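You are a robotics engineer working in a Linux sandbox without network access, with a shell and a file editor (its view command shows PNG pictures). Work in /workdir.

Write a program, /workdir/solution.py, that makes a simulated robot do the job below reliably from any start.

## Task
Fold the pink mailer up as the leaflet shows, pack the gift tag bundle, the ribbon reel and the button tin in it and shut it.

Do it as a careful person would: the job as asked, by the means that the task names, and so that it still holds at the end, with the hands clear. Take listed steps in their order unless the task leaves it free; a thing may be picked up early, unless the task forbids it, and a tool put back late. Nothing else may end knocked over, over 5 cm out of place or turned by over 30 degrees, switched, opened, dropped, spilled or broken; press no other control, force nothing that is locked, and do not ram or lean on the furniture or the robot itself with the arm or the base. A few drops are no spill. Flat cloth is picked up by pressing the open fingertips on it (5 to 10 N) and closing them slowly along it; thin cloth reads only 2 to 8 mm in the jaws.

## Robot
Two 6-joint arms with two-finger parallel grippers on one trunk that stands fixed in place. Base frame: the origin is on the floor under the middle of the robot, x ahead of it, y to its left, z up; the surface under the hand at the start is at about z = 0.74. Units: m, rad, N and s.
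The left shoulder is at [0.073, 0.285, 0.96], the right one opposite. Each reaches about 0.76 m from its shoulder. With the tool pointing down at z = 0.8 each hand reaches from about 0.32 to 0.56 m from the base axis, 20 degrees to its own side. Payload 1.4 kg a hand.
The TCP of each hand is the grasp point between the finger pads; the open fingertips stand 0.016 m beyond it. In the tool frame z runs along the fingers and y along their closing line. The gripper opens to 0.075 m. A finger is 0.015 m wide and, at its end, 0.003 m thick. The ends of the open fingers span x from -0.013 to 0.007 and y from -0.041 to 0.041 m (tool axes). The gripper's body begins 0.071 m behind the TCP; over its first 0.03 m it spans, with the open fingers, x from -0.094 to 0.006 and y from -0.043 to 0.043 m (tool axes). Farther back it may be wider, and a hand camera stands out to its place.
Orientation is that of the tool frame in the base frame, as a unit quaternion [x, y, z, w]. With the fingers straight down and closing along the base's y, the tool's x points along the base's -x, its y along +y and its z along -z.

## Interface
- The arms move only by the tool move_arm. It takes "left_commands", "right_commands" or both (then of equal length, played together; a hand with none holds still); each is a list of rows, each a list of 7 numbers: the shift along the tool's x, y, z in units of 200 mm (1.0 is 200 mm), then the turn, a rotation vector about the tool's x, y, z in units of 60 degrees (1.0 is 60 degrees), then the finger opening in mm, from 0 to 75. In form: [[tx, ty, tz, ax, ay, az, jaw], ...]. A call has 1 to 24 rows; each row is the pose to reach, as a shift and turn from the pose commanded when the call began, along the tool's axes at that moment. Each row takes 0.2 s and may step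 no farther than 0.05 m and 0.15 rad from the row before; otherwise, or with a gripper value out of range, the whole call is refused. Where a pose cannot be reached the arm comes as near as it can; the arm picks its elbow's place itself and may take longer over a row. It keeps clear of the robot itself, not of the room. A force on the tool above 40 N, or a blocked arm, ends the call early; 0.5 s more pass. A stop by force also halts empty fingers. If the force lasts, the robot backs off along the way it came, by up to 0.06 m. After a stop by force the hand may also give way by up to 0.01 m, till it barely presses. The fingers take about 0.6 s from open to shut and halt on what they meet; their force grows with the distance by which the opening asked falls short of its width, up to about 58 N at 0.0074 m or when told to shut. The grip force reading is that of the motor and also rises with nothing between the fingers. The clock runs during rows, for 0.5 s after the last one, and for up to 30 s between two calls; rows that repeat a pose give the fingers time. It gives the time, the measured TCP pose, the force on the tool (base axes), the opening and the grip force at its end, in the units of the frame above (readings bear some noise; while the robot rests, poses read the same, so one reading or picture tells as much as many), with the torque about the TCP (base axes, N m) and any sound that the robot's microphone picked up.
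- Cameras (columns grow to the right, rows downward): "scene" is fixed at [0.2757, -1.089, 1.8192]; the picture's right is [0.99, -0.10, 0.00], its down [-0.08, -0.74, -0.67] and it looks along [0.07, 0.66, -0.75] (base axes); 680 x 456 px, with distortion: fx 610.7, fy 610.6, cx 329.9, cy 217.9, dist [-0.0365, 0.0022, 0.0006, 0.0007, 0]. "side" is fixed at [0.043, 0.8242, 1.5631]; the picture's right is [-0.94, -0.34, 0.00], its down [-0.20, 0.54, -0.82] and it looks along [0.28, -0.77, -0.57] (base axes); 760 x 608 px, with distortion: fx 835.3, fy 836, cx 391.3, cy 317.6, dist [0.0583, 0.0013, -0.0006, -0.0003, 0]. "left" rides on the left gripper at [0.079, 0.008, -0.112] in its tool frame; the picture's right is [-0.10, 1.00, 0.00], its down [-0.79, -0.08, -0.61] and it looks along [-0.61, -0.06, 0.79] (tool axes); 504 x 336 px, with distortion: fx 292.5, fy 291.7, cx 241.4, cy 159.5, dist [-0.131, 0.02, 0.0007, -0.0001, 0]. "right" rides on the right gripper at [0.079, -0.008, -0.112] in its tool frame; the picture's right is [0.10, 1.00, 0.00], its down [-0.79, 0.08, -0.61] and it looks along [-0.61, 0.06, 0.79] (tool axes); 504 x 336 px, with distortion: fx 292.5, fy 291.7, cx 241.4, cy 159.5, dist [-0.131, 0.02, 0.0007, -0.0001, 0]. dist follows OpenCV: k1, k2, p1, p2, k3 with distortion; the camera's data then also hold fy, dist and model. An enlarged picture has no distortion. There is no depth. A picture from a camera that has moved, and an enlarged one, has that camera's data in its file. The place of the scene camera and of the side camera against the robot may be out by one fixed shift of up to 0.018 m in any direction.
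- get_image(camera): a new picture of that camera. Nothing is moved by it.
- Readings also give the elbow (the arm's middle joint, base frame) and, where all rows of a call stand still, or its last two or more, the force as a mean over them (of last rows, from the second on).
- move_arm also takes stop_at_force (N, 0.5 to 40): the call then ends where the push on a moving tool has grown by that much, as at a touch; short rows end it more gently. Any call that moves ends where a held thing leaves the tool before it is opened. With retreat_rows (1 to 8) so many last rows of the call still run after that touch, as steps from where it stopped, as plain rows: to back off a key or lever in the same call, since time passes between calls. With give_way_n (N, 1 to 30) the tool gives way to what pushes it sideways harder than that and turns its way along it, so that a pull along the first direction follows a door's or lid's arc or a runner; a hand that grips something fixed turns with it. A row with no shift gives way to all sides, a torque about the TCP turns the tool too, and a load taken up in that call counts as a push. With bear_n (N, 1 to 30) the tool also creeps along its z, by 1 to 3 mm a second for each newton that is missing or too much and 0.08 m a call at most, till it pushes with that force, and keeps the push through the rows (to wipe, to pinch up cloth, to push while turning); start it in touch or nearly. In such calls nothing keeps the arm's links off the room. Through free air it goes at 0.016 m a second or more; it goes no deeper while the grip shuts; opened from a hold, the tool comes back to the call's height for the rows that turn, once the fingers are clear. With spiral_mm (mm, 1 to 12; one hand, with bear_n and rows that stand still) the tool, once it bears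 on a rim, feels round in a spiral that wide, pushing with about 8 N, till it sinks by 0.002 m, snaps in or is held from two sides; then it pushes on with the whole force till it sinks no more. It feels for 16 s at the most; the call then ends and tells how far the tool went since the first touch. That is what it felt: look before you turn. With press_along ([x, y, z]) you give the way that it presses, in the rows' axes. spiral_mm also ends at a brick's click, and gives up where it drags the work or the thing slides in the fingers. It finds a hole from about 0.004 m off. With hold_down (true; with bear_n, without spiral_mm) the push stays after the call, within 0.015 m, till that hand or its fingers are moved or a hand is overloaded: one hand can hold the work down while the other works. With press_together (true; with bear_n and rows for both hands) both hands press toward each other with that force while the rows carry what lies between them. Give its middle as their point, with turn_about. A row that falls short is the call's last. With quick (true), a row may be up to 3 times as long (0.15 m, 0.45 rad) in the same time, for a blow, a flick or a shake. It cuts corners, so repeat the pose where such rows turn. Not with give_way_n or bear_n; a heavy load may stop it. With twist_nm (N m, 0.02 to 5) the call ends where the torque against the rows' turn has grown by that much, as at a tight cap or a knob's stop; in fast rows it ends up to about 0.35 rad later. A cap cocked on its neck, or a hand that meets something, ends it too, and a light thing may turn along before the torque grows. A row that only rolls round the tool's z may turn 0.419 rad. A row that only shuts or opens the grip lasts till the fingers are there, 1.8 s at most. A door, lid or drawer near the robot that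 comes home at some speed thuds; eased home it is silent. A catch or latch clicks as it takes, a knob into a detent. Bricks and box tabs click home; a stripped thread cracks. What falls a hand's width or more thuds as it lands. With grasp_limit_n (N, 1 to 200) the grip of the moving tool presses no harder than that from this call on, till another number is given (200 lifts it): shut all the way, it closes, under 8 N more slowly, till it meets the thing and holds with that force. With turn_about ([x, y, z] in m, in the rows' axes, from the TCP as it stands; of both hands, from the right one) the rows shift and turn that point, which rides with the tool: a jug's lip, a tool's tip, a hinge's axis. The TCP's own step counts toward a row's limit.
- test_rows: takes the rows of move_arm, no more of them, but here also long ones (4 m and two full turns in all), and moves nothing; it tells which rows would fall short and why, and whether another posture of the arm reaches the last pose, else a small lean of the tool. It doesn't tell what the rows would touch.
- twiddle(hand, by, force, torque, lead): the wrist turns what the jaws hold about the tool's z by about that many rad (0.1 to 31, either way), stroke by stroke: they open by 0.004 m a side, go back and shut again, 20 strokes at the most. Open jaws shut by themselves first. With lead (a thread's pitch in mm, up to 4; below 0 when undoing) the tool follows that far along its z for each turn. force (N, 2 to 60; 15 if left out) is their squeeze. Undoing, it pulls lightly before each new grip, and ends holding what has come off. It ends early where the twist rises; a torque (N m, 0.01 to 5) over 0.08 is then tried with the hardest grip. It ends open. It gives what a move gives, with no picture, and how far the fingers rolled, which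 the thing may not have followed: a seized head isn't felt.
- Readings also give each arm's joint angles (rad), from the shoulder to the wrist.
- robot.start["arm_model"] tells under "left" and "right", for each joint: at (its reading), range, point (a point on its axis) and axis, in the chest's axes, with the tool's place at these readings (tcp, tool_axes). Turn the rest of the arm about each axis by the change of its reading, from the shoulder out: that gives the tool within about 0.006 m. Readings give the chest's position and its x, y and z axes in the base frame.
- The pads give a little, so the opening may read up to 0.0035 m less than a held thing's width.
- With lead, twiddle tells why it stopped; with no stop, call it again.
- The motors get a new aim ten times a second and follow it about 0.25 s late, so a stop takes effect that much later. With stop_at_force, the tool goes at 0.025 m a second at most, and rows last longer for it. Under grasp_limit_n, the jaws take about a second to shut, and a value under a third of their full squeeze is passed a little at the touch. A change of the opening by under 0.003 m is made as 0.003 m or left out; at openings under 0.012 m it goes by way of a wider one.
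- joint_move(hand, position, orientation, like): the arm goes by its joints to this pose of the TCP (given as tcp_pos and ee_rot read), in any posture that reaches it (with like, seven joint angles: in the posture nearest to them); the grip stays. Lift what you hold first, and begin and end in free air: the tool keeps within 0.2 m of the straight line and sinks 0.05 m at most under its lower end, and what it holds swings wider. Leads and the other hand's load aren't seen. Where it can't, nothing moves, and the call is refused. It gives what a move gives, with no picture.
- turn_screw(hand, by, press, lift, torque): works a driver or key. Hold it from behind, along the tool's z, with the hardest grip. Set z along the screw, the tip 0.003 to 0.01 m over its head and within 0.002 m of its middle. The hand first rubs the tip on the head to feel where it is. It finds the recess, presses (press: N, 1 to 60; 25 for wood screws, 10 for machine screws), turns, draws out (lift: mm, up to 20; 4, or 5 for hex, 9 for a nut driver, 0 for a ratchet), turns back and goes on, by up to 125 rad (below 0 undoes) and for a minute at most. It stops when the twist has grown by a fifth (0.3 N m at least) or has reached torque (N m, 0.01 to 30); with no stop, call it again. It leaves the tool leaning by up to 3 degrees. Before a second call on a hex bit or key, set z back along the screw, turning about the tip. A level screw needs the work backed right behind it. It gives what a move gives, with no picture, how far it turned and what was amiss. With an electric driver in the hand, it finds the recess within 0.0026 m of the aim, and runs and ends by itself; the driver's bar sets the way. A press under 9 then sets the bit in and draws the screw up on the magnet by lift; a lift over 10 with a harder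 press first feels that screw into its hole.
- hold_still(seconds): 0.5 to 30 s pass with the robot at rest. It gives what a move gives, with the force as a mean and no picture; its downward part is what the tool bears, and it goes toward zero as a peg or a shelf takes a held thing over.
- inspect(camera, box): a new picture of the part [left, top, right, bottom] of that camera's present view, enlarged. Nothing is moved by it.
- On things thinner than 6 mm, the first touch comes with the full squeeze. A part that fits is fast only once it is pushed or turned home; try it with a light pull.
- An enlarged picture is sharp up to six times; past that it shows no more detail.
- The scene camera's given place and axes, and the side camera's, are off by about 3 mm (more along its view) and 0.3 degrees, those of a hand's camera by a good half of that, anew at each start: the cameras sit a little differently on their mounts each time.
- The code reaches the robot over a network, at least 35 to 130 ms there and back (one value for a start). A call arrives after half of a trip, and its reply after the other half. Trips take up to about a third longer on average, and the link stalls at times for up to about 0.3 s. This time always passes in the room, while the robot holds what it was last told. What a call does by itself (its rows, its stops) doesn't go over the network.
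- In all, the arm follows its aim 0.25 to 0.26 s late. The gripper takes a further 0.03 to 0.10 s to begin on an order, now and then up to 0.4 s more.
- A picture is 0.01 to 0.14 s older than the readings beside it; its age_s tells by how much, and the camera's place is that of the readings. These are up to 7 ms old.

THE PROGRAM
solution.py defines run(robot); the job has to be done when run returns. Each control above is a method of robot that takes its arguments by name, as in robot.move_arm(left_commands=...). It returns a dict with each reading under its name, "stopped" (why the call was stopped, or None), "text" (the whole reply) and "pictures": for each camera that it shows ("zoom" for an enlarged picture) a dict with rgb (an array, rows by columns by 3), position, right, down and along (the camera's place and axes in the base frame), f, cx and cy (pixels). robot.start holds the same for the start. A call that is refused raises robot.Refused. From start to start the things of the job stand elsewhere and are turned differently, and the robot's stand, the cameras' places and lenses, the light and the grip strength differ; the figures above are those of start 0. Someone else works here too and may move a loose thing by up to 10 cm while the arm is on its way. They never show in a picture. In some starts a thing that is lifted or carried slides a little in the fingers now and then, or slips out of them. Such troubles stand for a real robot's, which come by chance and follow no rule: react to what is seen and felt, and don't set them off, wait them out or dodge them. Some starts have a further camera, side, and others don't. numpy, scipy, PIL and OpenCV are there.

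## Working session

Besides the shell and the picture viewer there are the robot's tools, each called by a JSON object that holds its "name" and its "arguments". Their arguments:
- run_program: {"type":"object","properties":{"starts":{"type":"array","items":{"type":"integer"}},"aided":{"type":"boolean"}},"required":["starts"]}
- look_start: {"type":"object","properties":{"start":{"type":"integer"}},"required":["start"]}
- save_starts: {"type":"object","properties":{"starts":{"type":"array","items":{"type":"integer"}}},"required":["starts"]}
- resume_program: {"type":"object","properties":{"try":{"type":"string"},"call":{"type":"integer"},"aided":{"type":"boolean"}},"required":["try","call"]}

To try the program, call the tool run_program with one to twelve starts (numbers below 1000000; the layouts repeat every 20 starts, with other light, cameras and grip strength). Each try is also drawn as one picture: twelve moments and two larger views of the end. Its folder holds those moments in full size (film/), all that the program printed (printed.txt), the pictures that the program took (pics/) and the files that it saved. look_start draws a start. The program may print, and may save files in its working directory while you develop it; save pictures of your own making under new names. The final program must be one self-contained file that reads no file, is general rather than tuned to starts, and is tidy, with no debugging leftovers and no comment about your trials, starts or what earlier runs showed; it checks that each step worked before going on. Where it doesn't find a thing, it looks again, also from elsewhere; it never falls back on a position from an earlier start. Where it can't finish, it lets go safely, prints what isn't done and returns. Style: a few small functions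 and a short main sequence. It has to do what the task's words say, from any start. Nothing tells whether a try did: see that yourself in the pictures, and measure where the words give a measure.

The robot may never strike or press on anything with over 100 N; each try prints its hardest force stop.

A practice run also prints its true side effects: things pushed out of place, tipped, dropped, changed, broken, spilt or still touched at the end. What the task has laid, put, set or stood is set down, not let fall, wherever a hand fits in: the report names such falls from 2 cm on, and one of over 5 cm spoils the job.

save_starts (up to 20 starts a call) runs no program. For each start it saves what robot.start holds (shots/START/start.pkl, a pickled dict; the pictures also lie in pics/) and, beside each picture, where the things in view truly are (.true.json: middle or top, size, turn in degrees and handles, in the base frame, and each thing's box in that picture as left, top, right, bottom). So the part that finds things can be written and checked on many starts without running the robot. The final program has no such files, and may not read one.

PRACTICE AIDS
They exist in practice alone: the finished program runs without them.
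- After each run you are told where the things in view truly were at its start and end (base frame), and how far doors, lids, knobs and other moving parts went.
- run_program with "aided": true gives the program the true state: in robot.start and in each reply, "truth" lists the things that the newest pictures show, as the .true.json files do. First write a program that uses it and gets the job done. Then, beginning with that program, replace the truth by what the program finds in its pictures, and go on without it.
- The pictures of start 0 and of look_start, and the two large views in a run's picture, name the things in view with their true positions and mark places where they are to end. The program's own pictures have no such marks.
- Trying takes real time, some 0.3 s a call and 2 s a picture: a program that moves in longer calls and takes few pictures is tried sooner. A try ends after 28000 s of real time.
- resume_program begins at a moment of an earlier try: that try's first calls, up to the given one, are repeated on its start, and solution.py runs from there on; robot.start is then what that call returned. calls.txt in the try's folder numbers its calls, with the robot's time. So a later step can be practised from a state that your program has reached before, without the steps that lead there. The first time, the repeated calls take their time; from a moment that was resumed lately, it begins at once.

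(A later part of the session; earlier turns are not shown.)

```bash
cd /workdir/dev; cat main.py cal.py items.py
```

```text
class Job(Lid):
    """Making room, packing, and the order of the steps."""

    def step_aside(self):
        self.rig.move({a: pose([0.29, 0.3 * a.sign, 0.95], DOWN) for a in self.rig.arms}, jaw={a: 70 for a in self.rig.arms}, free=True)

    def find(self):
        """Finds the things that are still to be packed; they are looked for from several places."""
        self.step_aside()
        missing = list(self.loose)
        for y in (0.45, 0.18, 0.3, 0.55, 0.3):
            cams = self.eyes.around()
            self.loose.update({name: find_thing(cams, name, (self.foot / 2 + 0.08, 0, TABLE), (self.foot / 2 - 0.08, 0.7)) for name in missing})
            missing = [name for name in missing if self.loose[name] is None]
            if not missing:
                return
            self.rig.move({a: easy(a, np.array([0.33, y * a.sign, 0.97])) for a in self.rig.arms}, free=True)
        raise Failed('the %s is not in sight' % missing[0])

    def sight(self, arm, name, T):
        """The thing's place as the hand above it sees it, or None if it has gone."""
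        seen = find_thing([self.eyes.hand(arm)], name, T[:3, 3], (0.03, 0.03))
        return seen if seen is not None and gap(seen, T)[0] < 0.025 else None

    def shove(self, arm, name, T, target):
        """Slides a thing over the table under the shut fingertips."""
        def over(p, z):
            return easy(arm, np.r_[p[:2], TABLE + TALL + z], 0, 10)
        rig = self.rig
        rig.move({arm: [over(T[:3, 3], 0.12), over(T[:3, 3], 0.045)]}, jaw={arm: 60}, free=True)
        T = self.sight(arm, name, T)
        if T is not None:
            p = T[:3, 3]
            rig.move({arm: over(p, 0.02)}, jaw={arm: 0}, wait=2)
            rig.settle([arm], 0.003, 2)
            rig.move({arm: over(p, 0)}, step=0.008)
            rig.move({arm: over(p, 0)}, push={arm: -3 * Z})
            rig.move({arm: [over(s, 0) for s in np.linspace(p[:2], target, 6)[1:]]}, push={arm: -3 * Z}, step=0.02)
            rig.move({arm: [over(target, z) for z in (0, 0.015, 0.1)]}, step=0.02)

    def put_aside(self, name, y=0.33):
        """Slides a thing to a free spot within easy reach, so far to its own side."""
        T = self.loose[name]
        arm = self.left if T[1, 3] > 0 else self.right
        others = [P[:2, 3] for n, P in self.loose.items() if n != name]

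        def room(spot):
            way = np.linspace(T[:2, 3], spot, 8)[2:]
            return min([0.085] + [np.linalg.norm(way - p, axis=1).min() for p in others]) - 0.05 * np.linalg.norm(spot - T[:2, 3])
        self.shove(arm, name, T, max((np.array([x, y * arm.sign]) for x in np.linspace(max(self.foot - 0.355, 0.3), 0.52, 9)), key=room))

    def make_room(self):
        """Slides the things that lie where the folding goes on to the sides."""
        for _ in range(7):
            self.find()
            inside = [name for name, T in self.loose.items()
                      if abs(T[1, 3]) < np.interp(T[0, 3] - self.station, (-0.16, -0.12, 0.16, 0.2), (0.26, 0.3, 0.3, 0.25))]
            if not inside:
                return
            self.put_aside(max(inside, key=lambda name: abs(self.loose[name][1, 3])))
        raise Failed('there is no room to fold')

    def lay_out(self):
        """Finds the blank, learns how arms and cameras truly stand, and lays the blank before the robot."""
        self.step_aside()
        self.B = self.eyes.survey(find_mailer(self.eyes.around(), {}), [((-40, 110, 130), -20, 10, 0), ((0, 110, 80), -70, 20, 0), ((-30, 110, 90), 0, 0, 40)])
        self.step_aside()
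        self.eyes.align(self.B)
        self.foot = find_leaflet(self.eyes.around())
        self.station = np.interp(self.foot, (0.55, 0.62, 0.72, 0.8), (0.4, 0.42, 0.42, 0.46))
        self.loose = dict.fromkeys(THINGS)
        self.make_room()
        self.lay(-3)
        self.B = self.eyes.survey(self.B, [((-30, 110, 80), 0, 0, 40), ((-40, 120, 70), 35, 0, 0), ((40, 110, 50), 0, 35, 0),
                                           ((-60, 100, 70), -90, 5, 15), ((-20, 150, 100), 0, 10, 0), ((0, 100, 40), -40, 40, 0)])
        self.stand_by(*self.rig.arms)
        self.eyes.align(self.B)

    def grasp(self, arm, name, T, lean):
        """The best tool pose to take a thing by, or None if there is none."""
        options = []
        for yaw in np.array([0, 180]) + heading(T) if name == 'gift tag bundle' else np.arange(-45, 136, 15) * -arm.sign:
            G = pose(T[:3, 3], rot(Z, yaw)) @ pose([0, 0, 0.004], rot(-Y, lean) @ DOWN)
            q, (off, askew) = arm.solve(lifted(G, 0.05), arm.rest)
            fingers = app(G, [[0, y, 0] for y in (-0.04, 0.04)])
            room = min([np.linalg.norm(fingers - P[:3, 3], axis=1).min() for n, P in self.loose.items() if n != name] + [0.05])
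            body = app(G, [[0.09, 0, -0.14], [-0.098, 0, -0.073], [-0.044, 0, -0.19], [0, 0.05, -0.03], [0, -0.05, -0.03]])
            clear = (np.abs(app(inv(self.B), body)[:, :2]) > [0.09, 0.15]).any(1).all() and body[:, 0].min() > 0.19
            if off < 0.001 and askew < 0.03 and room > 0.036 and clear:
                options.append((min(np.r_[q - arm.range[:, 0], arm.range[:, 1] - q].min(), 0.5) + 20 * room - 0.001 * abs(heading(G @ pose(R=DOWN))), G))
        return max(options, key=lambda o: o[0])[1] if options else None

    def stow(self, name, v):
        """Takes a thing from the table and sets it down in the tray, v mm to the left of its middle."""
        rig, width = self.rig, THINGS[name][0]
        yaw, ahead, inward = (0, 33, 0) if name == 'gift tag bundle' else (90, 0, 20)
        self.find()
        T = self.loose[name]
        arm = self.left if T[1, 3] > 0 else self.right
        G = self.grasp(arm, name, T, ahead + inward)
        if G is None:
            return self.put_aside(name, 0.25 if abs(T[1, 3]) > 0.29 else 0.33)
        rig.move({arm: [lifted(G, 0.13), lifted(G, 0.055)]}, jaw={arm: min(width + 24, 72)}, free=True)
        T = self.sight(arm, name, T)
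        G = None if T is None else self.grasp(arm, name, T, ahead + inward)
        if G is None:
            return rig.move({arm: lifted(arm.goal, 0.08)})
        rig.move({arm: lifted(G, 0.03)})
        rig.settle([arm], 0.002, 2)
        rig.move({arm: G}, step=0.008)
        rig.move({arm: G}, jaw={arm: 0}, wait=3, grasp_limit_n=18)
        goal = self.at(arm, (0, v * arm.sign, 6), yaw, ahead, inward)
        carried = abs(arm.width - width + 1.5) < 4 and rig.move({arm: [lifted(G, 0.02), lifted(G, 0.085), lifted(goal, 0.08)]}, step=0.025, carry=True)
        if carried:
            rig.settle([arm], 0.0015, 2)
            carried = arm.width > width - 8 and rig.move({arm: goal}, step=0.008, carry=True)
        rig.move({arm: arm.goal}, jaw={arm: width + 9}, wait=1, grasp_limit_n=200)
        rig.move({arm: [lifted(arm.goal, 0.03), lifted(arm.goal, 0.085), self.at(arm, (-15, 150, 110), yaw, ahead, inward)]}, step=0.02)
        self.stand_by(*rig.arms)
        self.look()

    def packed(self, name):
        """Whether the thing is seen to lie on the tray's floor."""
        T = find_thing(self.eyes.close(self.B, self.angles), name, self.B[:3, 3] + CARD * Z, (0.03, 0.07), PINK)
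        return T is not None

    def pack(self):
        self.let_go()
        self.look()
        for name, v in zip(THINGS, (0, 48, -47)):
            until(lambda: self.packed(name), lambda: self.stow(name, v), 'the %s does not get into the mailer' % name, 6)
            del self.loose[name]

    def steps(self):
        return [('lay the blank out', self.lay_out), ('start the folds', self.start_folds), ('fold the front and back walls', self.fold_walls),
                ('fold the ears', self.fold_ears), ('fold the side walls', self.fold_sides), ('pack the things', self.pack),
                ('fold the wings', self.fold_wings), ('shut the lid', self.shut)]

    def withdraw(self):
        """Opens both hands and lifts them clear."""
        for arm in self.rig.arms:
            try:
                self.rig.move({arm: arm.tip()}, jaw={arm: max(arm.width + 10, 25)}, wait=2)
                self.rig.move({arm: easy(arm, np.r_[arm.goal[:2, 3], max(arm.goal[2, 3], 0.93)])}, step=0.02)
            except (Failed, self.rig.robot.Refused):
                pass


def run(robot):
    job = Job(robot)
    steps = job.steps()
    try:
        while steps:
            steps[0][1]()
            del steps[0]
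    except (Failed, robot.Refused) as trouble:
        job.withdraw()
        print('Stopped: %s. Not done: %s.' % (trouble, ', '.join(name for name, _ in steps)))


def easy(arm, p, yaw=0, lean=0):
    """The fingertip at p, leaning away from the shoulder by lean degrees, or more where the reach asks for it."""
    out = np.r_[(p - arm.points[0])[:2], 0]
    lean = np.clip((np.linalg.norm(out) + 0.5 * (p[2] - TABLE) - 0.44) / 0.0042, lean, 55)
    return pose(p, rot(np.cross(out, Z), lean) @ rot(Z, yaw) @ DOWN)


class Eyes:
    """The cameras, and what their pictures of the flat blank tell about the arms' true joint angles."""

    FAR = (0.025, 0.016, 0.01, 0.006, 0.004, 0.002, 0.002)

    def __init__(self, rig):
        self.rig = rig
        self.fixed = {k: prepared(c, np.eye(4), None) for k, c in rig.robot.start['pictures'].items() if k not in SIDES}
        self.shift = {k: np.eye(4) for k in self.fixed}
        self.doubt = (0.012, 0.006)
        self.views, self.places = [], []

    def hand(self, arm, doubt=(0.002, 0.008)):
        cam = self.rig.robot.get_image(camera=arm.side)['pictures'][arm.side]
        return prepared(cam, arm.true(arm.q) @ arm.mount @ inv(arm.read), doubt)

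    def zooms(self, B, angles):
        """Enlarged pictures of the mailer from the fixed cameras."""
        P = np.concatenate([app(B @ T, RIMS[name][0]) for name, T in frames(angles).items()])
        cams = {}
        for name, cam in self.fixed.items():
            u = project(carried(cam, self.shift[name]), P)
            box = np.array([u.min(0) - 20, u.max(0) + 20]).clip(0, cam['red'].shape[::-1])
            if np.ptp(box, axis=0).min() > 50:
                cam = self.rig.robot.inspect(camera=name, box=[int(x) for x in box.ravel()])['pictures']['zoom']
                cams[name] = prepared(cam, self.shift[name], self.doubt)
        return cams

    def around(self):
        whole = [prepared(self.rig.robot.get_image(camera=k)['pictures'][k], T, self.doubt) for k, T in self.shift.items()]
        return whole + [self.hand(a) for a in self.rig.arms]

    def close(self, B, angles):
        return [*self.zooms(B, angles).values()] + [self.hand(a) for a in self.rig.arms]

    def measure(self, B, angles, before, loose):
        """The mailer's place and folds. The search starts from what is expected, then from folds partway
        back to those before, then from wherever the mailer has got to."""
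        def attempt(B, s):
            guess = {h: a + s * (before[h] - a) * (loose.get(h, 0) > 5) for h, a in angles.items()}
            if all(gap(B, P)[0] > 0.003 or max(abs(guess[h] - g[h]) for h in g) > 5 for P, g in tried):
                tried.append((B, guess))
                place, now, _, _, share = fit_mailer(cams, B, guess, loose, reaches=self.FAR[1:])
                counts = np.array([tally(share, h) for h in ('base', *loose) if loose.get(h, 9) > 5])
                fits.append((np.dot(counts[0], [1.4, -0.4]), min((counts[:, 0] + 5) / (counts[:, 1] + 5)), place, now))
        cams, tried, fits = self.close(B, angles), [], []
        for moved in (False, True):
            for s in (0, 0.25, 0.5, 0.75, 1, -0.25):
                attempt(B, s)
                _, share, place, now = max(fits, key=lambda f: f[0])
                if share > 0.7:
                    break
            if share > 0.45 or moved:
                return place, now
            B = find_mailer(self.around(), now, B)
            cams, tried, fits = self.close(B, now), [], []
            attempt(place, 0)

    def against_blank(self, cam, B, keep_turn=False):
        """The correction of a camera that makes its picture show the flat blank at B, and how sure it is; or None."""
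        found = find_mailer([cam], {}, B)
        for guess in (B, pose(found[:3, 3], B[:3, :3]) if keep_turn else found):
            _, _, (shift,), info, share = fit_mailer([cam], guess, {}, {}, (1e-6, 1e-6), self.FAR)
            good, every = tally(share)
            if good > 50 and good > 0.55 * every:
                turn = np.kron(np.eye(2), guess[:3, :3])
                return B @ inv(guess) @ shift, turn.T @ np.linalg.inv(info)[3:, 3:] @ turn
        return None

    def sight(self, arm):
        """Notes where the hand's camera truly is against the flat blank."""
        cam, B = self.hand(arm, (0.015, 0.06)), self.places[-1]
        seen = self.against_blank(cam, B)
        if seen:
            shift, doubt = inv(B) @ seen[0], seen[1] + np.diag(np.repeat([0.0007, 0.003], 3) ** 2)
            self.views.append((arm, arm.q, len(self.places) - 1, shift @ arm.true(arm.q) @ arm.mount,
                               app(shift, cam['position']), np.linalg.inv(np.linalg.cholesky(doubt))))

    def calibrate(self):
        """Finds the joints' offsets, the cameras' seats and the blank's places that best explain all sights; gives each sight's misfit."""
        arms, start = self.rig.arms, list(self.places)
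        sigma = np.r_[np.tile(np.r_[0.01, 0.012, 0.012, 0.05, 0.04, 0.03, 0.012, 0.012, 0.008, [0.0016] * 3, [0.003] * 3], 2),
                      np.tile([0.03, 0.03, 0.1], len(start))]

        def misfit(x):
            x = x * sigma
            for arm, part in zip(arms, x[:30].reshape(2, 15)):
                arm.offset, arm.seat, arm.mount = part[:6], part[6:9], nudge(part[9:], np.array([0.079, 0, -0.112]))
            self.places = [nudge(np.r_[d[:2], 0, 0, 0, d[2]], B[:3, 3]) @ B for d, B in zip(x[30:].reshape(-1, 3), start)]
            out = [x / sigma]
            for arm, q, k, T, pivot, weight in self.views:
                D = inv(self.places[k]) @ arm.true(q) @ arm.mount @ inv(T)
                out.append(weight @ np.r_[app(D, pivot) - pivot, logm(D)])
            return np.concatenate(out)
        rest = misfit(least_squares(misfit, np.zeros(len(sigma)), loss='soft_l1', f_scale=2).x)
        for arm in arms:
            arm.goal = arm.tip()
        return np.sqrt((rest[len(sigma):].reshape(-1, 6) ** 2).mean(1))

    def survey(self, B, views):
        """Looks at the flat blank from several sides with both hands, sets all cameras right by it and gives its place."""
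        self.places.append(B)
        for p, yaw, lean, inward in views:
            centre = np.r_[max(B[0, 3], 0.36), B[1:3, 3]]
            poses = {a: easy(a, centre + np.multiply(p, [1, a.sign, 1]) / 1000, yaw * a.sign, lean) for a in self.rig.arms}
            self.rig.move({a: about(T[:3, 3], rot(X, -inward * a.sign)) @ T for a, T in poses.items()}, free=True)
            old = len(self.views)
            for a in self.rig.arms:
                self.sight(a)
            if self.calibrate()[old:].max(initial=0) > 5:
                self.places.append(self.places[-1])
                self.views[old:] = [(*v[:2], len(self.places) - 1, *v[3:]) for v in self.views[old:]]
                if self.calibrate()[old:].max() > 5:
                    del self.views[old:], self.places[-1]
                    self.calibrate()
            B = self.places[-1]
        return B

    def align(self, B):
        """Sets the fixed cameras right by the flat blank at B."""
        self.doubt = (0.012, 0.006)
        for name, cam in self.zooms(B, {}).items():
            seen = self.against_blank(cam, B, keep_turn=True)
            if seen:
                self.shift[name] = seen[0] @ self.shift[name]
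        self.doubt = (0.001, 0.001)


def disc(r):
    return [r * np.array([np.cos(a), np.sin(a)]) for a in np.arange(32) * np.pi / 16]


# Per thing: its width in the jaws, the colour of its sides, and the shapes (mm) and colours on its top.
TALL = 0.016
GREY, PINK = (140, 142, 145), (200, 140, 152)
THINGS = {
    'gift tag bundle': (37, (60, 75, 55), [(mirrored([(-33, 11), (-24, 18.5), (33, 18.5)]), (135, 172, 135)),
                                           (mirrored([(-8, 18.5), (21, 18.5)]), (205, 168, 115))]),
    'ribbon reel': (50, (85, 45, 50), [(disc(25), (228, 222, 210)), (disc(21), (228, 207, 207))]),
    'button tin': (48, (40, 70, 110), [(disc(24), (75, 118, 175)), (disc(17), (205, 200, 185))])}


def contrasts(rgb):
    r, g, b = np.moveaxis(np.log(rgb.astype(np.float32) + 25), -1, 0)
    return np.dstack([(r + g + b) / 3, 2 * (r - g), r + g - 2 * b])


def likeness(name, turn, slant, cell, ground):
    """How a thing looks, laid out on the plane of its top, from a camera that sees its foot shifted by slant."""
    _, side, shapes = THINGS[name]
    n = int(0.042 / cell)
    image = np.full((6 * n + 3, 6 * n + 3, 3), ground, np.uint8)
    for outline, colour, shift in [(shapes[0][0], side, s * slant) for s in np.linspace(0, 1, 6)] + [(*s, 0) for s in shapes]:
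        p = (np.array(outline) / 1000 @ rot(Z, turn)[:2, :2].T + shift) * 3 / cell + 3 * n + 1
        cv2.fillPoly(image, [np.int32(p[:, ::-1] * 16)], colour, shift=4)
    return contrasts(cv2.GaussianBlur(cv2.resize(image, None, fx=1 / 3, fy=1 / 3, interpolation=cv2.INTER_AREA), (0, 0), 0.6))


def match_thing(cam, name, centre, span, cell, turns, ground):
    xs, ys = (c + np.arange(-s - 0.042, s + 0.042, cell) for c, s in zip(centre, span))
    view = table_map(cam, cam['rgb'], xs, ys, centre[2] + TALL)
    view = contrasts(np.where(np.isnan(view), np.array(ground) * 0.7, view))
    ray = centre - cam['position']
    best = (-1,)
    for turn in turns if name == 'gift tag bundle' else [0]:
        look = likeness(name, turn, TALL * ray[:2] / ray[2], cell, ground)
        _, value, _, (j, i) = cv2.minMaxLoc(cv2.matchTemplate(view, look, cv2.TM_CCOEFF_NORMED))
        best = max(best, (value, xs[i + len(look) // 2], ys[j + len(look) // 2], turn))
    return best


def find_thing(cams, name, centre=(0.48, 0, TABLE), span=(0.3, 0.7), ground=GREY):
    """A thing's place as the best of the pictures shows it, or None."""
    found = []
    for cam in cams:
        _, x, y, turn = match_thing(cam, name, np.array(centre), span, 0.003, range(0, 360, 15), ground)
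        found.append(match_thing(cam, name, np.array([x, y, centre[2]]), (0.008, 0.008), 0.001, range(turn - 12, turn + 13, 3), ground))
    value, x, y, turn = max(found)
    return pose([x, y, centre[2]], rot(Z, turn)) if value > 0.7 else None


def find_leaflet(cams):
    """The x of the leaflet's foot: the nearest long, straight rise from the table's grey to white."""
    xs, ys = np.arange(0.45, 0.95, 0.002), np.arange(-0.45, 0.35, 0.005)
    found = []
    for cam in cams:
        white = table_map(cam, cam['rgb'].min(2), xs, ys, TABLE)
        rise = white[8:] / (white[:-8] + 1)
        long = np.flatnonzero(((rise > 1.15) & (white[:-8] > 70)).mean(1) > 0.25)
        found += [xs[long[0] + 7]] if len(long) else []
    if not found:
        raise Failed('the leaflet is not in sight')
    return min(found)
```

```bash
cd /workdir/dev; cat vis.py dbg.py dry.py dryall.sh mk.sh x1.py x2.py last.py
```

```text
TABLE = 0.74
HIDDEN = -0.125


def within(outline, p):
    """Which of the points p lie inside a polygon."""
    a = np.array(outline) / 1000
    b = np.roll(a, -1, 0)
    y = p[:, 1:2]
    x = a[:, 0] + (y - a[:, 1]) * (b[:, 0] - a[:, 0]) / (b[:, 1] - a[:, 1] + 1e-12)
    return (((a[:, 1] > y) != (b[:, 1] > y)) & (p[:, :1] < x)).sum(1) % 2 == 1


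def rim(outline, step=0.004):
    """Points along a polygon and their outward normals."""
    corners = np.array(outline) / 1000
    P, N = [], []
    for a, b in zip(corners, np.roll(corners, -1, 0)):
        n = int(np.linalg.norm(b - a) / step)
        P += [a + (b - a) * (i + 0.5) / n for i in range(n)]
        N += [unit([(b - a)[1], (a - b)[0]])] * n if n else []
    P, N = np.array(P), np.array(N)
    N[within(outline, P + 1e-4 * N)] *= -1
    return np.c_[P, 0 * P[:, 0]], np.c_[N, 0 * N[:, 0]]


def make_rims():
    """Per panel: rim points, their normals, and which of them lie on a crease."""
    rims = {}
    for name, panel in PANELS.items():
        P, N = rim(panel[3])
        crease = np.any([within(other[3], P + 0.0005 * N) for other in PANELS.values()], 0)
        rims[name] = P, N, crease
    return rims


RIMS = make_rims()


def hangs_on(name, hinge):
    return name is not None and (name == hinge or hangs_on(PANELS[name][0], hinge))


def first_hit(eye, P, F):
    """How far along the rays from eye to P (1 at P) the nearest panel lies."""
    best = np.full(len(P), np.inf)
    for name, T in F.items():
        e, p = app(inv(T), eye), app(inv(T), P)
        t = (e[2] - CARD / 2) / (e[2] - p[:, 2] + 1e-12)
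        hit = (t > 0) & within(PANELS[name][3], e + t[:, None] * (p - e))
        best[hit] = np.minimum(best[hit], t[hit])
    return best


def edges_seen(eye, B, angles):
    """The card's edges that show from eye: panel, place, normal, and whether more card lies behind them."""
    F = {name: B @ T for name, T in frames(angles).items()}
    parts = []
    for name, T in F.items():
        P, N, crease = RIMS[name]
        e = app(inv(T), eye)
        P = P + Z * CARD * (e[2] > 0)
        square = np.abs(e[2] - P[:, 2]) > 0.12 * np.linalg.norm(e - P, axis=1)
        parts.append((np.full(len(P), name, object), app(T, P), N @ T[:3, :3].T, np.cross(Z, N) @ T[:3, :3].T, crease, square))
    names, P, N, along, crease, square = (np.concatenate(x) for x in zip(*parts))
    far = np.linalg.norm(P - eye, axis=1)
    across = np.cross(along, P - eye)
    shown = (first_hit(eye, P - 0.002 * N, F) - 1) * far > -0.004
    N = across * (np.sign((across * N).sum(1)) / np.linalg.norm(across, axis=1))[:, None]
    beyond = first_hit(eye, P + 0.004 * N, F)
    backed = np.isfinite(beyond)
    keep = square & shown & ~(backed & (crease | ((beyond - 1) * far < 0.008)))
    return names[keep], P[keep], N[keep], backed[keep]


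def redness(rgb):
    f = cv2.GaussianBlur(rgb.astype(np.float32), (0, 0), 0.7)
    return f[..., 0] - f[..., 1]


def pink(rgb):
    """Where a picture shows the mailer's colour."""
    r, g, b = np.moveaxis(cv2.GaussianBlur(rgb.astype(np.float32), (0, 0), 1.0), -1, 0)
    return (r - g > 0.12 * r + 4) & (r - g < 0.5 * r) & (b - g > -0.3 * (r - g)) & (b < r)


def carried(cam, T):
    """The camera after the rigid motion T."""
    return {**cam, 'position': app(T, cam['position']), **{k: T[:3, :3] @ cam[k] for k in ('right', 'down', 'along')}}


def ahead(cam, P):
    V = P - cam['position']
    return V @ cam['along'] > 0.6 * np.linalg.norm(V, axis=-1)


def sample(image, u):
    u = u.astype(np.float32)
    return cv2.remap(image, u[..., 0], u[..., 1], cv2.INTER_LINEAR, borderValue=np.nan)


def match_edges(cam, B, angles, reach):
    """Looks across each expected edge for the real one. Per edge point: its panel, its place,
    the direction across it, the shift found (m), whether one was found, and the size of a pixel there."""
    names, P, N, backed = edges_seen(cam['position'], B, angles)
    H, W = cam['red'].shape
    keep = ahead(cam, P) & (np.abs(project(cam, P) - [W / 2, H / 2]) < [W / 2 - 3, H / 2 - 3]).all(1)
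    keep &= sample(cam['hint'], project(cam, P - 0.003 * N)[None])[0] != HIDDEN
    if keep.sum() < 5:
        return None
    names, P, N, backed = names[keep], P[keep], N[keep], backed[keep]
    pixel = np.maximum((P - cam['position']) @ cam['along'] / cam['f'], 0.0004)
    s = np.arange(-reach - 0.004, reach + 0.004, 0.0003)
    profile = sample(cam['red'], project(cam, P[:, None] + N[:, None] * s[:, None]))
    k = int(np.clip(np.median(pixel) * 1.5 / 0.0003, 2, 8))
    inner, outer, s = profile[:, :-2 * k], profile[:, 2 * k:], s[k:-k]
    step = np.nan_to_num(np.where(backed[:, None], np.abs(inner - outer), inner - outer) / (np.maximum(inner, outer).clip(0) + 12))
    best = np.argmax(step * (1 - 0.5 * (s / (reach + 0.001)) ** 2).clip(0) * (np.nan_to_num(inner) > 0.3 * cam['level']), 1)
    near = (np.abs(np.arange(len(s)) - best[:, None]) <= k) * np.nan_to_num(np.abs(inner - outer)) ** 3
    found = step[np.arange(len(P)), best] > np.where(backed, 0.12, 0.25)
    return names, P, N, near @ s / (near.sum(1) + 1e-9), found, pixel


def fit_mailer(cams, B, angles, loose, slack=(0.01, 0.1), reaches=(0.012, 0.008, 0.005, 0.003, 0.002)):
    """Fits the mailer's place and its loose hinges {name: doubt in degrees} to the pictures. Each camera may be off by
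    its 'doubt'. Gives the place, the angles, the cameras' corrections and information, and the share of each panel's edge found."""
    hinges = list(loose)
    m = 3 + len(hinges)
    sigma = np.r_[slack[0], slack[0], slack[1], np.radians([loose[h] for h in hinges]),
                  np.concatenate([np.repeat(c['doubt'], 3) for c in cams])]
    x = np.zeros(len(sigma))

    def state():
        return (nudge(np.r_[x[:2], 0, 0, 0, x[2]], B[:3, 3]) @ B,
                {**angles, **{h: angles.get(h, 0) + np.degrees(d) for h, d in zip(hinges, x[3:])}},
                [nudge(x[m + 6 * i:m + 6 * i + 6], c['position']) for i, c in enumerate(cams)])
    for reach in reaches:
        place, now, shifts = state()
        F, rows = frames(now), []
        for i, (cam, shift) in enumerate(zip(cams, shifts)):
            seen = match_edges(carried(cam, shift), place, now, reach)
            if seen is None:
                continue
            names, P, N, d, found, pixel = seen
            J = np.zeros((len(P), len(x)))
            J[:, :2], J[:, 2] = N[:, :2], np.cross(P - place[:3, 3], N)[:, 2]
            for j, h in enumerate(hinges):
                T, (_, at, out, _) = place @ F[h], PANELS[h]
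                moved = np.isin(names, [n for n in PANELS if hangs_on(n, h)])
                J[:, 3 + j] = moved * (np.cross(P - app(T, np.r_[at, 1.5] / 1000), N) @ T[:3, :3] @ np.cross([*out, 0], Z))
            J[:, m + 6 * i:m + 6 * i + 6] = -np.c_[N, np.cross(P - app(shift, cam['position']), N)]
            rows.append((names, J, d + J @ x, found, pixel))
        if not rows:
            return B, angles, shifts, np.diag(sigma ** -2), {}
        names, J, d, found, pixel = (np.concatenate(r) for r in zip(*rows))
        scale = np.maximum(reach / 4, 0.0003 + 0.5 * pixel)
        for _ in range(6):
            w = found / (1 + ((d - J @ x) / scale) ** 2) ** 2 / (2 * scale) ** 2
            info = J.T @ (J * w[:, None]) + np.diag(sigma ** -2)
            x = np.linalg.solve(info, J.T @ (w * d))
    good = found & (np.abs(d - J @ x) < 2 * scale)
    return (*state(), info, {n: (good[names == n].sum(), (names == n).sum()) for n in set(names)})


def table_map(cam, image, xs, ys, z):
    """The picture laid out on a level plane: rows run along x, columns along y; NaN where it isn't seen."""
    P = np.stack([*np.meshgrid(xs, ys, indexing='ij'), np.full((len(xs), len(ys)), z)], -1)
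    return sample(image.astype(np.float32), np.where(ahead(cam, P)[..., None], project(cam, P), -9))


def find_mailer(cams, angles, near=None):
    """The mailer's rough place, by its colour and outline."""
    cell, n = 0.004, 80
    centre, span, turns = ((0.42, 0, TABLE), (0.3, 0.4), np.arange(-180, 180, 4)) if near is None else (
        near[:3, 3], (0.13, 0.13), heading(near) + np.arange(-40, 41, 2))
    xs, ys = (c + np.arange(-s - n * cell, s + n * cell, cell) for c, s in zip(centre, span))
    maps = [np.nan_to_num(table_map(cam, cam['hint'], xs, ys, TABLE)) for cam in cams]
    corners = [app(T, np.c_[PANELS[name][3], [1.5] * len(PANELS[name][3])] / 1000) for name, T in frames(angles).items()]
    best = (-np.inf,)
    for turn in turns:
        score = 0
        for cam, hints in zip(cams, maps):
            eye, shape = cam['position'] - centre, np.zeros((2 * n + 1, 2 * n + 1), np.float32)
            for P in corners:
                P = P @ rot(Z, turn).T
                shadow = eye + (P - eye) * eye[2] / (eye[2] - P[:, 2:]).clip(0.02)
                cv2.fillPoly(shape, [np.int32((shadow[:, 1::-1] / cell + n) * 16)], 1, shift=4)
            score = score + cv2.matchTemplate(hints, 1.6 * shape - 0.6 * cv2.dilate(shape, np.ones((9, 9))), cv2.TM_CCORR)
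        _, value, _, (j, i) = cv2.minMaxLoc(score)
        best = max(best, (value, xs[i + n], ys[j + n], turn))
    return pose([best[1], best[2], TABLE], rot(Z, best[3]))


def prepared(cam, shift, doubt):
    """A picture with its camera at its corrected place, and what the searches need of it."""
    cam = carried({**cam, **{k: np.array(cam[k], float) for k in ('position', 'right', 'down', 'along')}}, shift)
    red, mask = redness(cam['rgb']), pink(cam['rgb'])
    hint = np.where(mask, 1, np.where(cv2.blur(cam['rgb'], (3, 3)).max(2) < 55, HIDDEN, -0.6)).astype(np.float32)
    return {**cam, 'red': red, 'hint': hint, 'level': np.median(red[mask]) if mask.any() else 40, 'doubt': doubt}


def tally(share, hinge='base'):
    """How many edge points were found on the panels that hang on a hinge, and how many were looked for."""
    return np.sum([(0, 1)] + [counts for name, counts in share.items() if hangs_on(name, hinge)], 0)


# ---------------- dev harness ----------------
import pickle, os, sys, glob, json, time, traceback
np.set_printoptions(suppress=True, linewidth=170, precision=2)
TRUTH={};CLOCK=[0,0]
def log(*a):
    with open('log.txt','a') as f: print('%4d'%CLOCK[1],*a,file=f)
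def bp(B): return '(%.1f %.1f %.1f)'%(B[0,3]*1e3,B[1,3]*1e3,heading(B))
def truth_box():
    m=TRUTH.get('pink mailer')
    return pose([*m['centre'][:2],0.74],rot(Z,m['yaw']+90))@pose([-.0513*(1-np.cos(np.radians(m['tilt']))),0,0]) if m else None
def short(n): return ''.join(w[0].upper() if w in('left','right') else w[:2] for w in n.split()[2:] if w not in('wall',))
KEY={'fr':'front','ba':'back','li':'lid','tufl':'flap'}
for t in'LR': KEY.update({t+'frea':'front ear'+t,t+'baea':'back ear'+t,t+'ou':'outer'+t,t+'to':'top'+t,t+'in':'inner'+t,t+'liwi':'wing'+t})
def true_angles():
    o={KEY.get(short(n),n):t['now'] for n,t in TRUTH.items() if 'now' in t and 'mailer' in n}
    if 'pink mailer' in TRUTH: o['base']=TRUTH['pink mailer']['tilt']
    return o
def abbr(h): return h.replace('front ear','fe').replace('back ear','be').replace('outer','o').replace('inner','i').replace('wing','w').replace('top','t')
def caller(n=2):
    names=[f.name for f in traceback.extract_stack()[:-n] if f.name not in('<lambda>','until','g','w','move','play','run','<module>','stroke','<listcomp>','<dictcomp>')]
    return '/'.join(names[-2:])
class Count:
    def __init__(s,robot): s.r=robot;s.start=robot.start;s.Refused=robot.Refused
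    def __getattr__(s,k):
        f=getattr(s.r,k)
        def g(**kw):
            try: r=f(**kw)
            except s.Refused as e: log('REFUSED',k,e);raise
            CLOCK[1]+=1;CLOCK[0]=r.get('clock',CLOCK[0])
            if k in('get_image','inspect'): TRUTH.update({t['name']:t for t in r.get('truth',[])})
            else:
                s.last=r
                if r.get('stopped'): log('STOP',caller(),r['stopped'][:90])
                for key,v in r.items():
                    if not re.match('left_|right_|clock|chest|text|truth|stopped|pictures|(left|right) joints',key): log('HEARD',caller(),key,str(v)[:80])
            return r
        return g
OWN=('Arm','Rig','Eyes','Job')
class _P(pickle.Pickler):
    def persistent_id(s,o):
        if isinstance(o,Count): return 'robot'
        if isinstance(o,type) and o.__name__ in OWN: return o.__name__
    def reducer_override(s,o):
        if type(o).__name__ in OWN: return object.__new__,(type(o),),o.__dict__
        return NotImplemented
def state(r): return [r.get('clock',0)/1000]+[x for s in SIDES for x in (*r[s+'_joint angles'],*r[s+'_tcp_pos'])]
STEP=[0]
def keep(job,label=''):
    c=job.rig.robot
    if not hasattr(c.__dict__.get('last'),'get'): return
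    name='ck%d_%d'%(STEP[0],CLOCK[1])
    with open(name+'.pkl','wb') as f: _P(f).dump((job,STEP[0],CLOCK[1]))
    json.dump(state({**c.last,'clock':CLOCK[0]}),open(name+'.json','w'));log('CK',name,label,'t=%.0f'%CLOCK[0])
def take(c):
    me=np.array(state(c.start))
    d,f=min((np.abs(np.array(json.load(open(f)))-me).sum(),f) for f in sorted(glob.glob('/workdir/runs/*/ck*.json'))[::-1])
    class U(pickle.Unpickler):
        def persistent_load(s,k): return c if k=='robot' else globals()[k]
    job,STEP[0],CLOCK[1]=U(open(f[:-4]+'pkl','rb')).load();log('RESUMED',f,'%.4f'%d);job.rig.clicks=0
    return job
def hook(cls,name,after):
    f=getattr(cls,name)
    def w(*a,**k):
        r=f(*a,**k);after(r,*a,**k);return r
    setattr(cls,name,w)
def slim(c): return {**{k:v for k,v in c.items() if k not in('red','hint','rgb')},'jpg':cv2.imencode('.jpg',c['rgb'],[cv2.IMWRITE_JPEG_QUALITY,97,cv2.IMWRITE_JPEG_SAMPLING_FACTOR,0x111111])[1]}
CAMS=[]
def _close(f):
    def w(self,*a):
        TRUTH.clear();CAMS[:]=f(self,*a);return list(CAMS)
    return w
Eyes.close=_close(Eyes.close)
def measured(r,self,B0,angles,before,loose):
    B,ang=r;Bt,at=truth_box(),true_angles();s='look %s %s'%(caller(),bp(B))
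    d=inv(B0)@B
    if gap(B0,B)[0]>.004 or abs(heading(d))>1.5: s+=' moved'+bp(d)
    if Bt is not None:
        if not hasattr(self,'gauge'): self.gauge=B@inv(Bt)
        s+=' err'+bp(inv(self.gauge@Bt)@B)
    for h in ang:
        if loose.get(h,0)>2.5 or abs(ang[h]-at.get(h,ang[h]))>6: s+=' %s=%.0f/%s'%(abbr(h),ang[h],'%.0f'%at[h] if h in at else '?')
    log(s)
    with open('look%04d.pkl'%CLOCK[1],'wb') as f: pickle.dump(dict(cams=[slim(c) for c in CAMS],prior=(B0,dict(angles),dict(before),loose),fit=r,Bt=Bt,at=at,gauge=getattr(self,'gauge',None),who=caller(),things={n:TRUTH.get(n) for n in THINGS}),f)
hook(Eyes,'measure',measured)
def aligned(r,self,B):
    Bt=truth_box()
    if Bt is not None: self.gauge=B@inv(Bt)
    log('align',bp(B),'true',Bt is not None and bp(Bt),{k:(app(T,self.fixed[k]['position'])-self.fixed[k]['position']).__mul__(1000).round().tolist() for k,T in self.shift.items()})
hook(Eyes,'align',aligned)
MIS=[]
hook(Eyes,'calibrate',lambda r,self:MIS.__setitem__(slice(None),r))
hook(Eyes,'survey',lambda r,self,*a:log('survey',len(self.places),np.round(MIS,1),[(np.degrees(a.offset).round(1).tolist(),(a.seat*1000).round().tolist()) for a in self.rig.arms]))
_find=find_thing
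def find_thing(cams,name,*a,**k):
    T=_find(cams,name,*a,**k);t=TRUTH.get(name)
    log('thing',caller(1),name.split()[1],T is not None and bp(T),t and '(%.1f %.1f %.0f) z%.0f'%(t['centre'][0]*1e3,t['centre'][1]*1e3,t.get('yaw',0),t['centre'][2]*1e3-740))
    return T
def where(job,a,label=''):
    B=job.B;log('  ',label,a.tag,'tip',(app(inv(B),a.tip()[:3,3])*1000).round(1),'err',(B[:3,:3].T@(a.tip()-a.goal)[:3,3]*1000).round(1),'F',(B[:3,:3].T@a.force).round(1),'w%.1f'%a.width)
hook(Bench,'pinch',lambda r,self,arm,*a:where(self,arm,'pinched '+caller()))
def _pre(cls,name):
    f=getattr(cls,name)
    def w(self,*a,**k):
        keep(self,name);return f(self,*a,**k)
    setattr(cls,name,w)
for cls,name in((Walls,'fold_back'),(Tray,'fold_side'),(Lid,'fold_wing')): _pre(cls,name)
UNTIL=[99]
def run(robot):
    c=Count(robot);t0=time.time()
    job=take(c) if robot.start.get('clock',0)>1 else Job(c)
    steps=job.steps();end='done'
    try:
        while STEP[0]<min(len(steps),UNTIL[0]):
            keep(job,steps[STEP[0]][0]);steps[STEP[0]][1]();STEP[0]+=1
        keep(job,'end')
    except (Failed,robot.Refused) as e:
        end='FAILED %s @ %s'%(e,'/'.join(f.name for f in traceback.extract_tb(e.__traceback__)[1:] if f.name not in('<lambda>','until','w')))
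    except Exception: end='CRASH '+traceback.format_exc()[-500:]
    TRUTH.clear()
    for k in job.eyes.fixed: c.get_image(camera=k)
    log(end,'t=%.0f real=%.0f'%(CLOCK[0],time.time()-t0),' '.join('%s=%.0f'%(abbr(h),v) for h,v in true_angles().items()))
    print(end[:200])
def snap(job,label,hinges=(),cam=None):
    TRUTH.clear()
    if isinstance(cam,Arm): job.eyes.hand(cam)
    else: job.eyes.zooms(job.B,job.angles)
    at,Bt=true_angles(),truth_box()
    log('snap',label,' '.join('%s=%.0f'%(abbr(h),at.get(h,np.nan)) for h in hinges),Bt is not None and bp(inv(job.B)@job.eyes.gauge@Bt))
# offline dry run: python3 dry.py foot [first step] ; reports the least clearances per routine
exec(open('/workdir/dev/off.py').read())
import traceback,collections
FOOT=float(sys.argv[1]);EDGE=FOOT-.405
REP=collections.OrderedDict();SWEPT=[];ROWS=[0]
Arm.lag=lambda s,q:np.zeros((2,6))
FLEX=FLEX*0
_plan=Arm.plan
def plan(s,path,push):
    s.real=_plan(s,path,0*push);return _plan(s,path,push)
Arm.plan=plan
def who():
    n=[f.name for f in traceback.extract_stack() if f.filename in('job.py','main.py','cal.py') and f.name not in('<lambda>','until','fold','stroke')]
    return '/'.join(n[-2:]) if n[-1] in('stand_by','pinch','release','slide','bend','step_aside','roll') else n[-1]
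def play(self,commands,jaws={},carry=False,**o):
    w=who();rep=REP.setdefault(w,{});n=len(next(iter(commands.values())));ROWS[0]+=n+2.5
    for i in range(n):
        for a,q in commands.items():
            a.qc=q[i];r=a.real[min(i,len(a.real)-1)] if a.real else a.q;step=np.degrees(np.abs(r-a.q).max());rep['jump']=min(rep.get('jump',(99,))[0],30-step),a.tag
            a.q=r;a.jaw=jaws[a][i] if a in jaws else a.jaw;a.width=max(a.jaw,3 if 'stow' not in w else job.thing-1.5);a.read=a.cmd=a.fk(a.q)
        if i%2 and i<n-1: continue
        SS={a:spheres(a,a.q,a.jaw) for a in self.arms}
        def note(k,v,txt):
            if v<rep.get(k,(1e9,))[0]: rep[k]=(v,txt+(' '+str((app(inv(job.B),a.tip()[:3,3])*1000).round()) if k in('slab','leaf') else ''))
        CC={a:spheres(a,a.qc,a.jaw)[0] for a in self.arms};d,p,r=min(clearance(SS[L][0],SS[R][0]),clearance(CC[L],CC[R]));note('arms',d*1000-22,SS[L][1][p]+'/'+SS[R][1][r])
        for a in commands:
            S,lab=SS[a];lab=np.array(lab);m=np.degrees(np.minimum(a.qc-a.range[:,0],a.range[:,1]-a.qc));note('joint',m.min(),a.tag+'J%d'%(m.argmin()+1))
            note('askew',10-np.degrees(gap(a.tip(),a.goal)[1]) if i==n-1 else 99,a.tag)
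            h=np.where(lab!='finger',(S[:,2]-S[:,3]-.74)*1000,999);note('table',h.min()-10,a.tag+lab[h.argmin()])
            h=np.minimum(chest(S,lab),chest(CC[a],lab));note('slab',h.min(),a.tag+lab[h.argmin()])
            h=((FOOT-S[:,0])*.883+(S[:,2]-.74)*.47-S[:,3])*1000;note('leaf',h.min(),a.tag+lab[h.argmin()])
            SWEPT.append(S[S[:,2]-S[:,3]<.74+.030])
            if o.get('_free') or w.endswith(('stand_by','step_aside')):
                for pn,d in panel_dist(S,job.B,job.angles).items():
                    if not w.endswith('stand_by') or i>0: note('box',d.min(),a.tag+lab[d.argmin()]+':'+pn)
        if job.angles['front']>0 and w!='fold_front':
            P=np.concatenate([app(job.B@T,RIMS[k][0]) for k,T in frames(job.angles).items()]);note('boxleaf',(((FOOT-P[:,0])*.883+(P[:,2]-.74)*.47)*1000).min(),'')
            P=P[P[:,2]<.76];SWEPT.append(np.c_[P[::3],np.zeros(len(P[::3]))]);note('edge',(job.B[0,3]-EDGE)*1000-30,'')
    for a in commands: a.real=[]
    return True
Rig.play=play
_move=Rig.move
def move(self,paths,*a,**k):
    if k.get('free'): k['_free']=True
    return _move(self,paths,*a,**k)
Rig.move=move
Rig.settle=lambda *a,**k:None
Rig.clicks=property(lambda s:time.time(),lambda s,v:None)
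Eyes.measure=lambda s,B,angles,before,loose:(B,dict(angles))
Eyes.sight=lambda s,a:None
Eyes.calibrate=lambda s:np.zeros(0)
Eyes.align=Eyes.around=lambda *a:None
find_mailer=lambda *a:pose([float(sys.argv[2]) if len(sys.argv)>2 else EDGE+.1,float(sys.argv[3]) if len(sys.argv)>3 else -.05,TABLE],rot(Z,float(sys.argv[4]) if len(sys.argv)>4 else 15))
find_leaflet=lambda c:FOOT
job=Job(FakeRobot);L,R=job.rig.arms;job.B=find_mailer()
WORLD={n:pose([x,y,TABLE],rot(Z,t)) for n,(x,y,t) in zip(THINGS,((EDGE+.2,.35,40),(EDGE+.1,-.36,0),(EDGE+.22,-.42,0)))};IN=set()
find_thing=lambda c,n,*a:WORLD[n]
Job.sight=lambda s,a,n,T:T
Job.packed=lambda s,n:n in IN
_stow,_shove=Job.stow,Job.shove
def stow(s,n,v):
    s.thing=THINGS[n][0];T=WORLD[n];_stow(s,n,v)
    if WORLD[n] is T: IN.add(n)
def shove(s,a,n,T,t): print('shove',n,T[:2,3],t);_shove(s,a,n,T,t);WORLD[n]=pose([*t,TABLE],T[:3,:3])
Job.stow,Job.shove=stow,shove
SW={}
try:
    for name,f in job.steps():
        SWEPT.clear();f();SW[name]=np.concatenate(SWEPT)
except Failed as e: print('FAILED',e,[f.name for f in traceback.extract_tb(e.__traceback__)])
for w,rep in REP.items():
    s=' '.join('%s=%.0f(%s)'%(k,*v) for k,v in rep.items() if v[0]<dict(joint=9,askew=5,jump=10).get(k,15))
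    if s: print('%-26s'%w,s)
print('rows',ROWS[0],'->',ROWS[0]*.2,'s')
pickle.dump(SW,open('/tmp/swept_%s.pkl'%sys.argv[1],'wb'))
cd /workdir/dev
(for f in 0.56 0.605; do echo == $f; python3 dry.py $f; done) > /tmp/a.txt 2>&1 & (for f in 0.705 0.77; do echo == $f; python3 dry.py $f; done) > /tmp/b.txt 2>&1; wait; cat /tmp/a.txt /tmp/b.txt
#!/bin/bash
# dev build: mk.sh [extra.py ...]; final build: mk.sh final
cd /workdir/dev
if [ "$1" = final ]; then cat core.py box.py vis.py items.py cal.py job.py main.py > /workdir/solution.py
else cat core.py box.py vis.py items.py cal.py job.py main.py dbg.py "$@" > /workdir/solution.py; fi
def fold_side(self, arm):
    rig = self.rig;H=[n+arm.tag for n in('outer','top','inner')]
    def s(l): where(self,arm,l+' %.1f'%rig.reply[arm.side+'_gripper_force']);snap(self,l,H)
    rig.move({arm: [self.at(arm, (-6, v, z), 0, 12, 45) for v, z in ((232, 70), (224, 22))]}, jaw={arm: 0}, step=0.025)
    rig.move({arm: self.at(arm, (-6, 219, 4), 0, 12, 45)}, step=0.006)
    self.roll(arm, self.ROLL[:12]);where(self,arm,'12')
    self.roll(arm, self.ROLL[12:]);where(self,arm,'15')
    rig.move({arm: arm.goal}, jaw={arm: 0}, wait=2);s('sq')
    rig.move({arm: self.at(arm,(-6,89.7,8),0,30,0)}, jaw={arm: 0}, wait=5, grasp_limit_n=6);s('light')
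    rig.move({arm: arm.goal}, push={arm:-10*Z}, jaw={arm: 0}, wait=5);s('down')
    rig.move({arm: arm.goal}, wait=1);s('unload')
    rig.move({arm: arm.goal}, jaw={arm: 24}, wait=1, grasp_limit_n=200)
    rig.move({arm: [lifted(arm.goal, z) for z in (0.05, 0.085)]}, step=0.02);s('lift')
    raise Failed('x')
Tray.fold_side=fold_side
def run(robot):
    rig=Rig(robot);L,R=rig.arms;out=[];rng=np.random.default_rng(0)
    rig.move({L:pose([.3,.45,.95],DOWN),R:pose([.36,-.15,.85],DOWN)})
    for k in range(260):
        yaw=rng.choice([90,90,0,-62,50,125]);ahead=rng.uniform(-15,25);inward=rng.uniform(-10,45);y=rng.uniform(-.22,.04);z=rng.uniform(.69,.86)
        Ts=[pose([x,y,z],turned(R,yaw,ahead,inward)) for x in np.arange(.40,.115,-.012)]
        rows=[];qs=[];q=R.rest
        for T in Ts:
            q,e=R.ik(T,q,tool=TIP)
            if e[0]>.001 or e[1]>.01: break
            qs.append(q);rows.append(R.row(R.fk(q),70))
        if len(rows)<5: continue
        try: r=robot.test_rows(right_commands=rows)
        except robot.Refused as e: print(e);continue
        out.append((qs,r['text']))
    pickle.dump(out,open('probe.pkl','wb'));print(out[0][1][:300])
import glob,sys,cv2,numpy as np
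sys.path.insert(0,'/workdir/dev')
from mont import mont
d=sorted(glob.glob('/workdir/runs/*'))[-1] if len(sys.argv)<4 else glob.glob('/workdir/runs/'+sys.argv[3]+'*')[0]
f=sorted(glob.glob(d+'/pics/*%s*.png'%sys.argv[1]))[-int(sys.argv[2]):]
g=lambda i:(255*(i/255.)**0.75).astype(np.uint8)
ims=[g(cv2.imread(x)) for x in f];ims=[cv2.resize(i,None,fx=min(600/i.shape[1],450/i.shape[0]),fy=min(600/i.shape[1],450/i.shape[0]),interpolation=cv2.INTER_AREA) for i in ims]
mont(ims,'/tmp/m.png',2 if len(f)<5 else 3,1.0 if len(f)<5 else 0.8,[x.split('/')[-1][:-4] for x in f])
```

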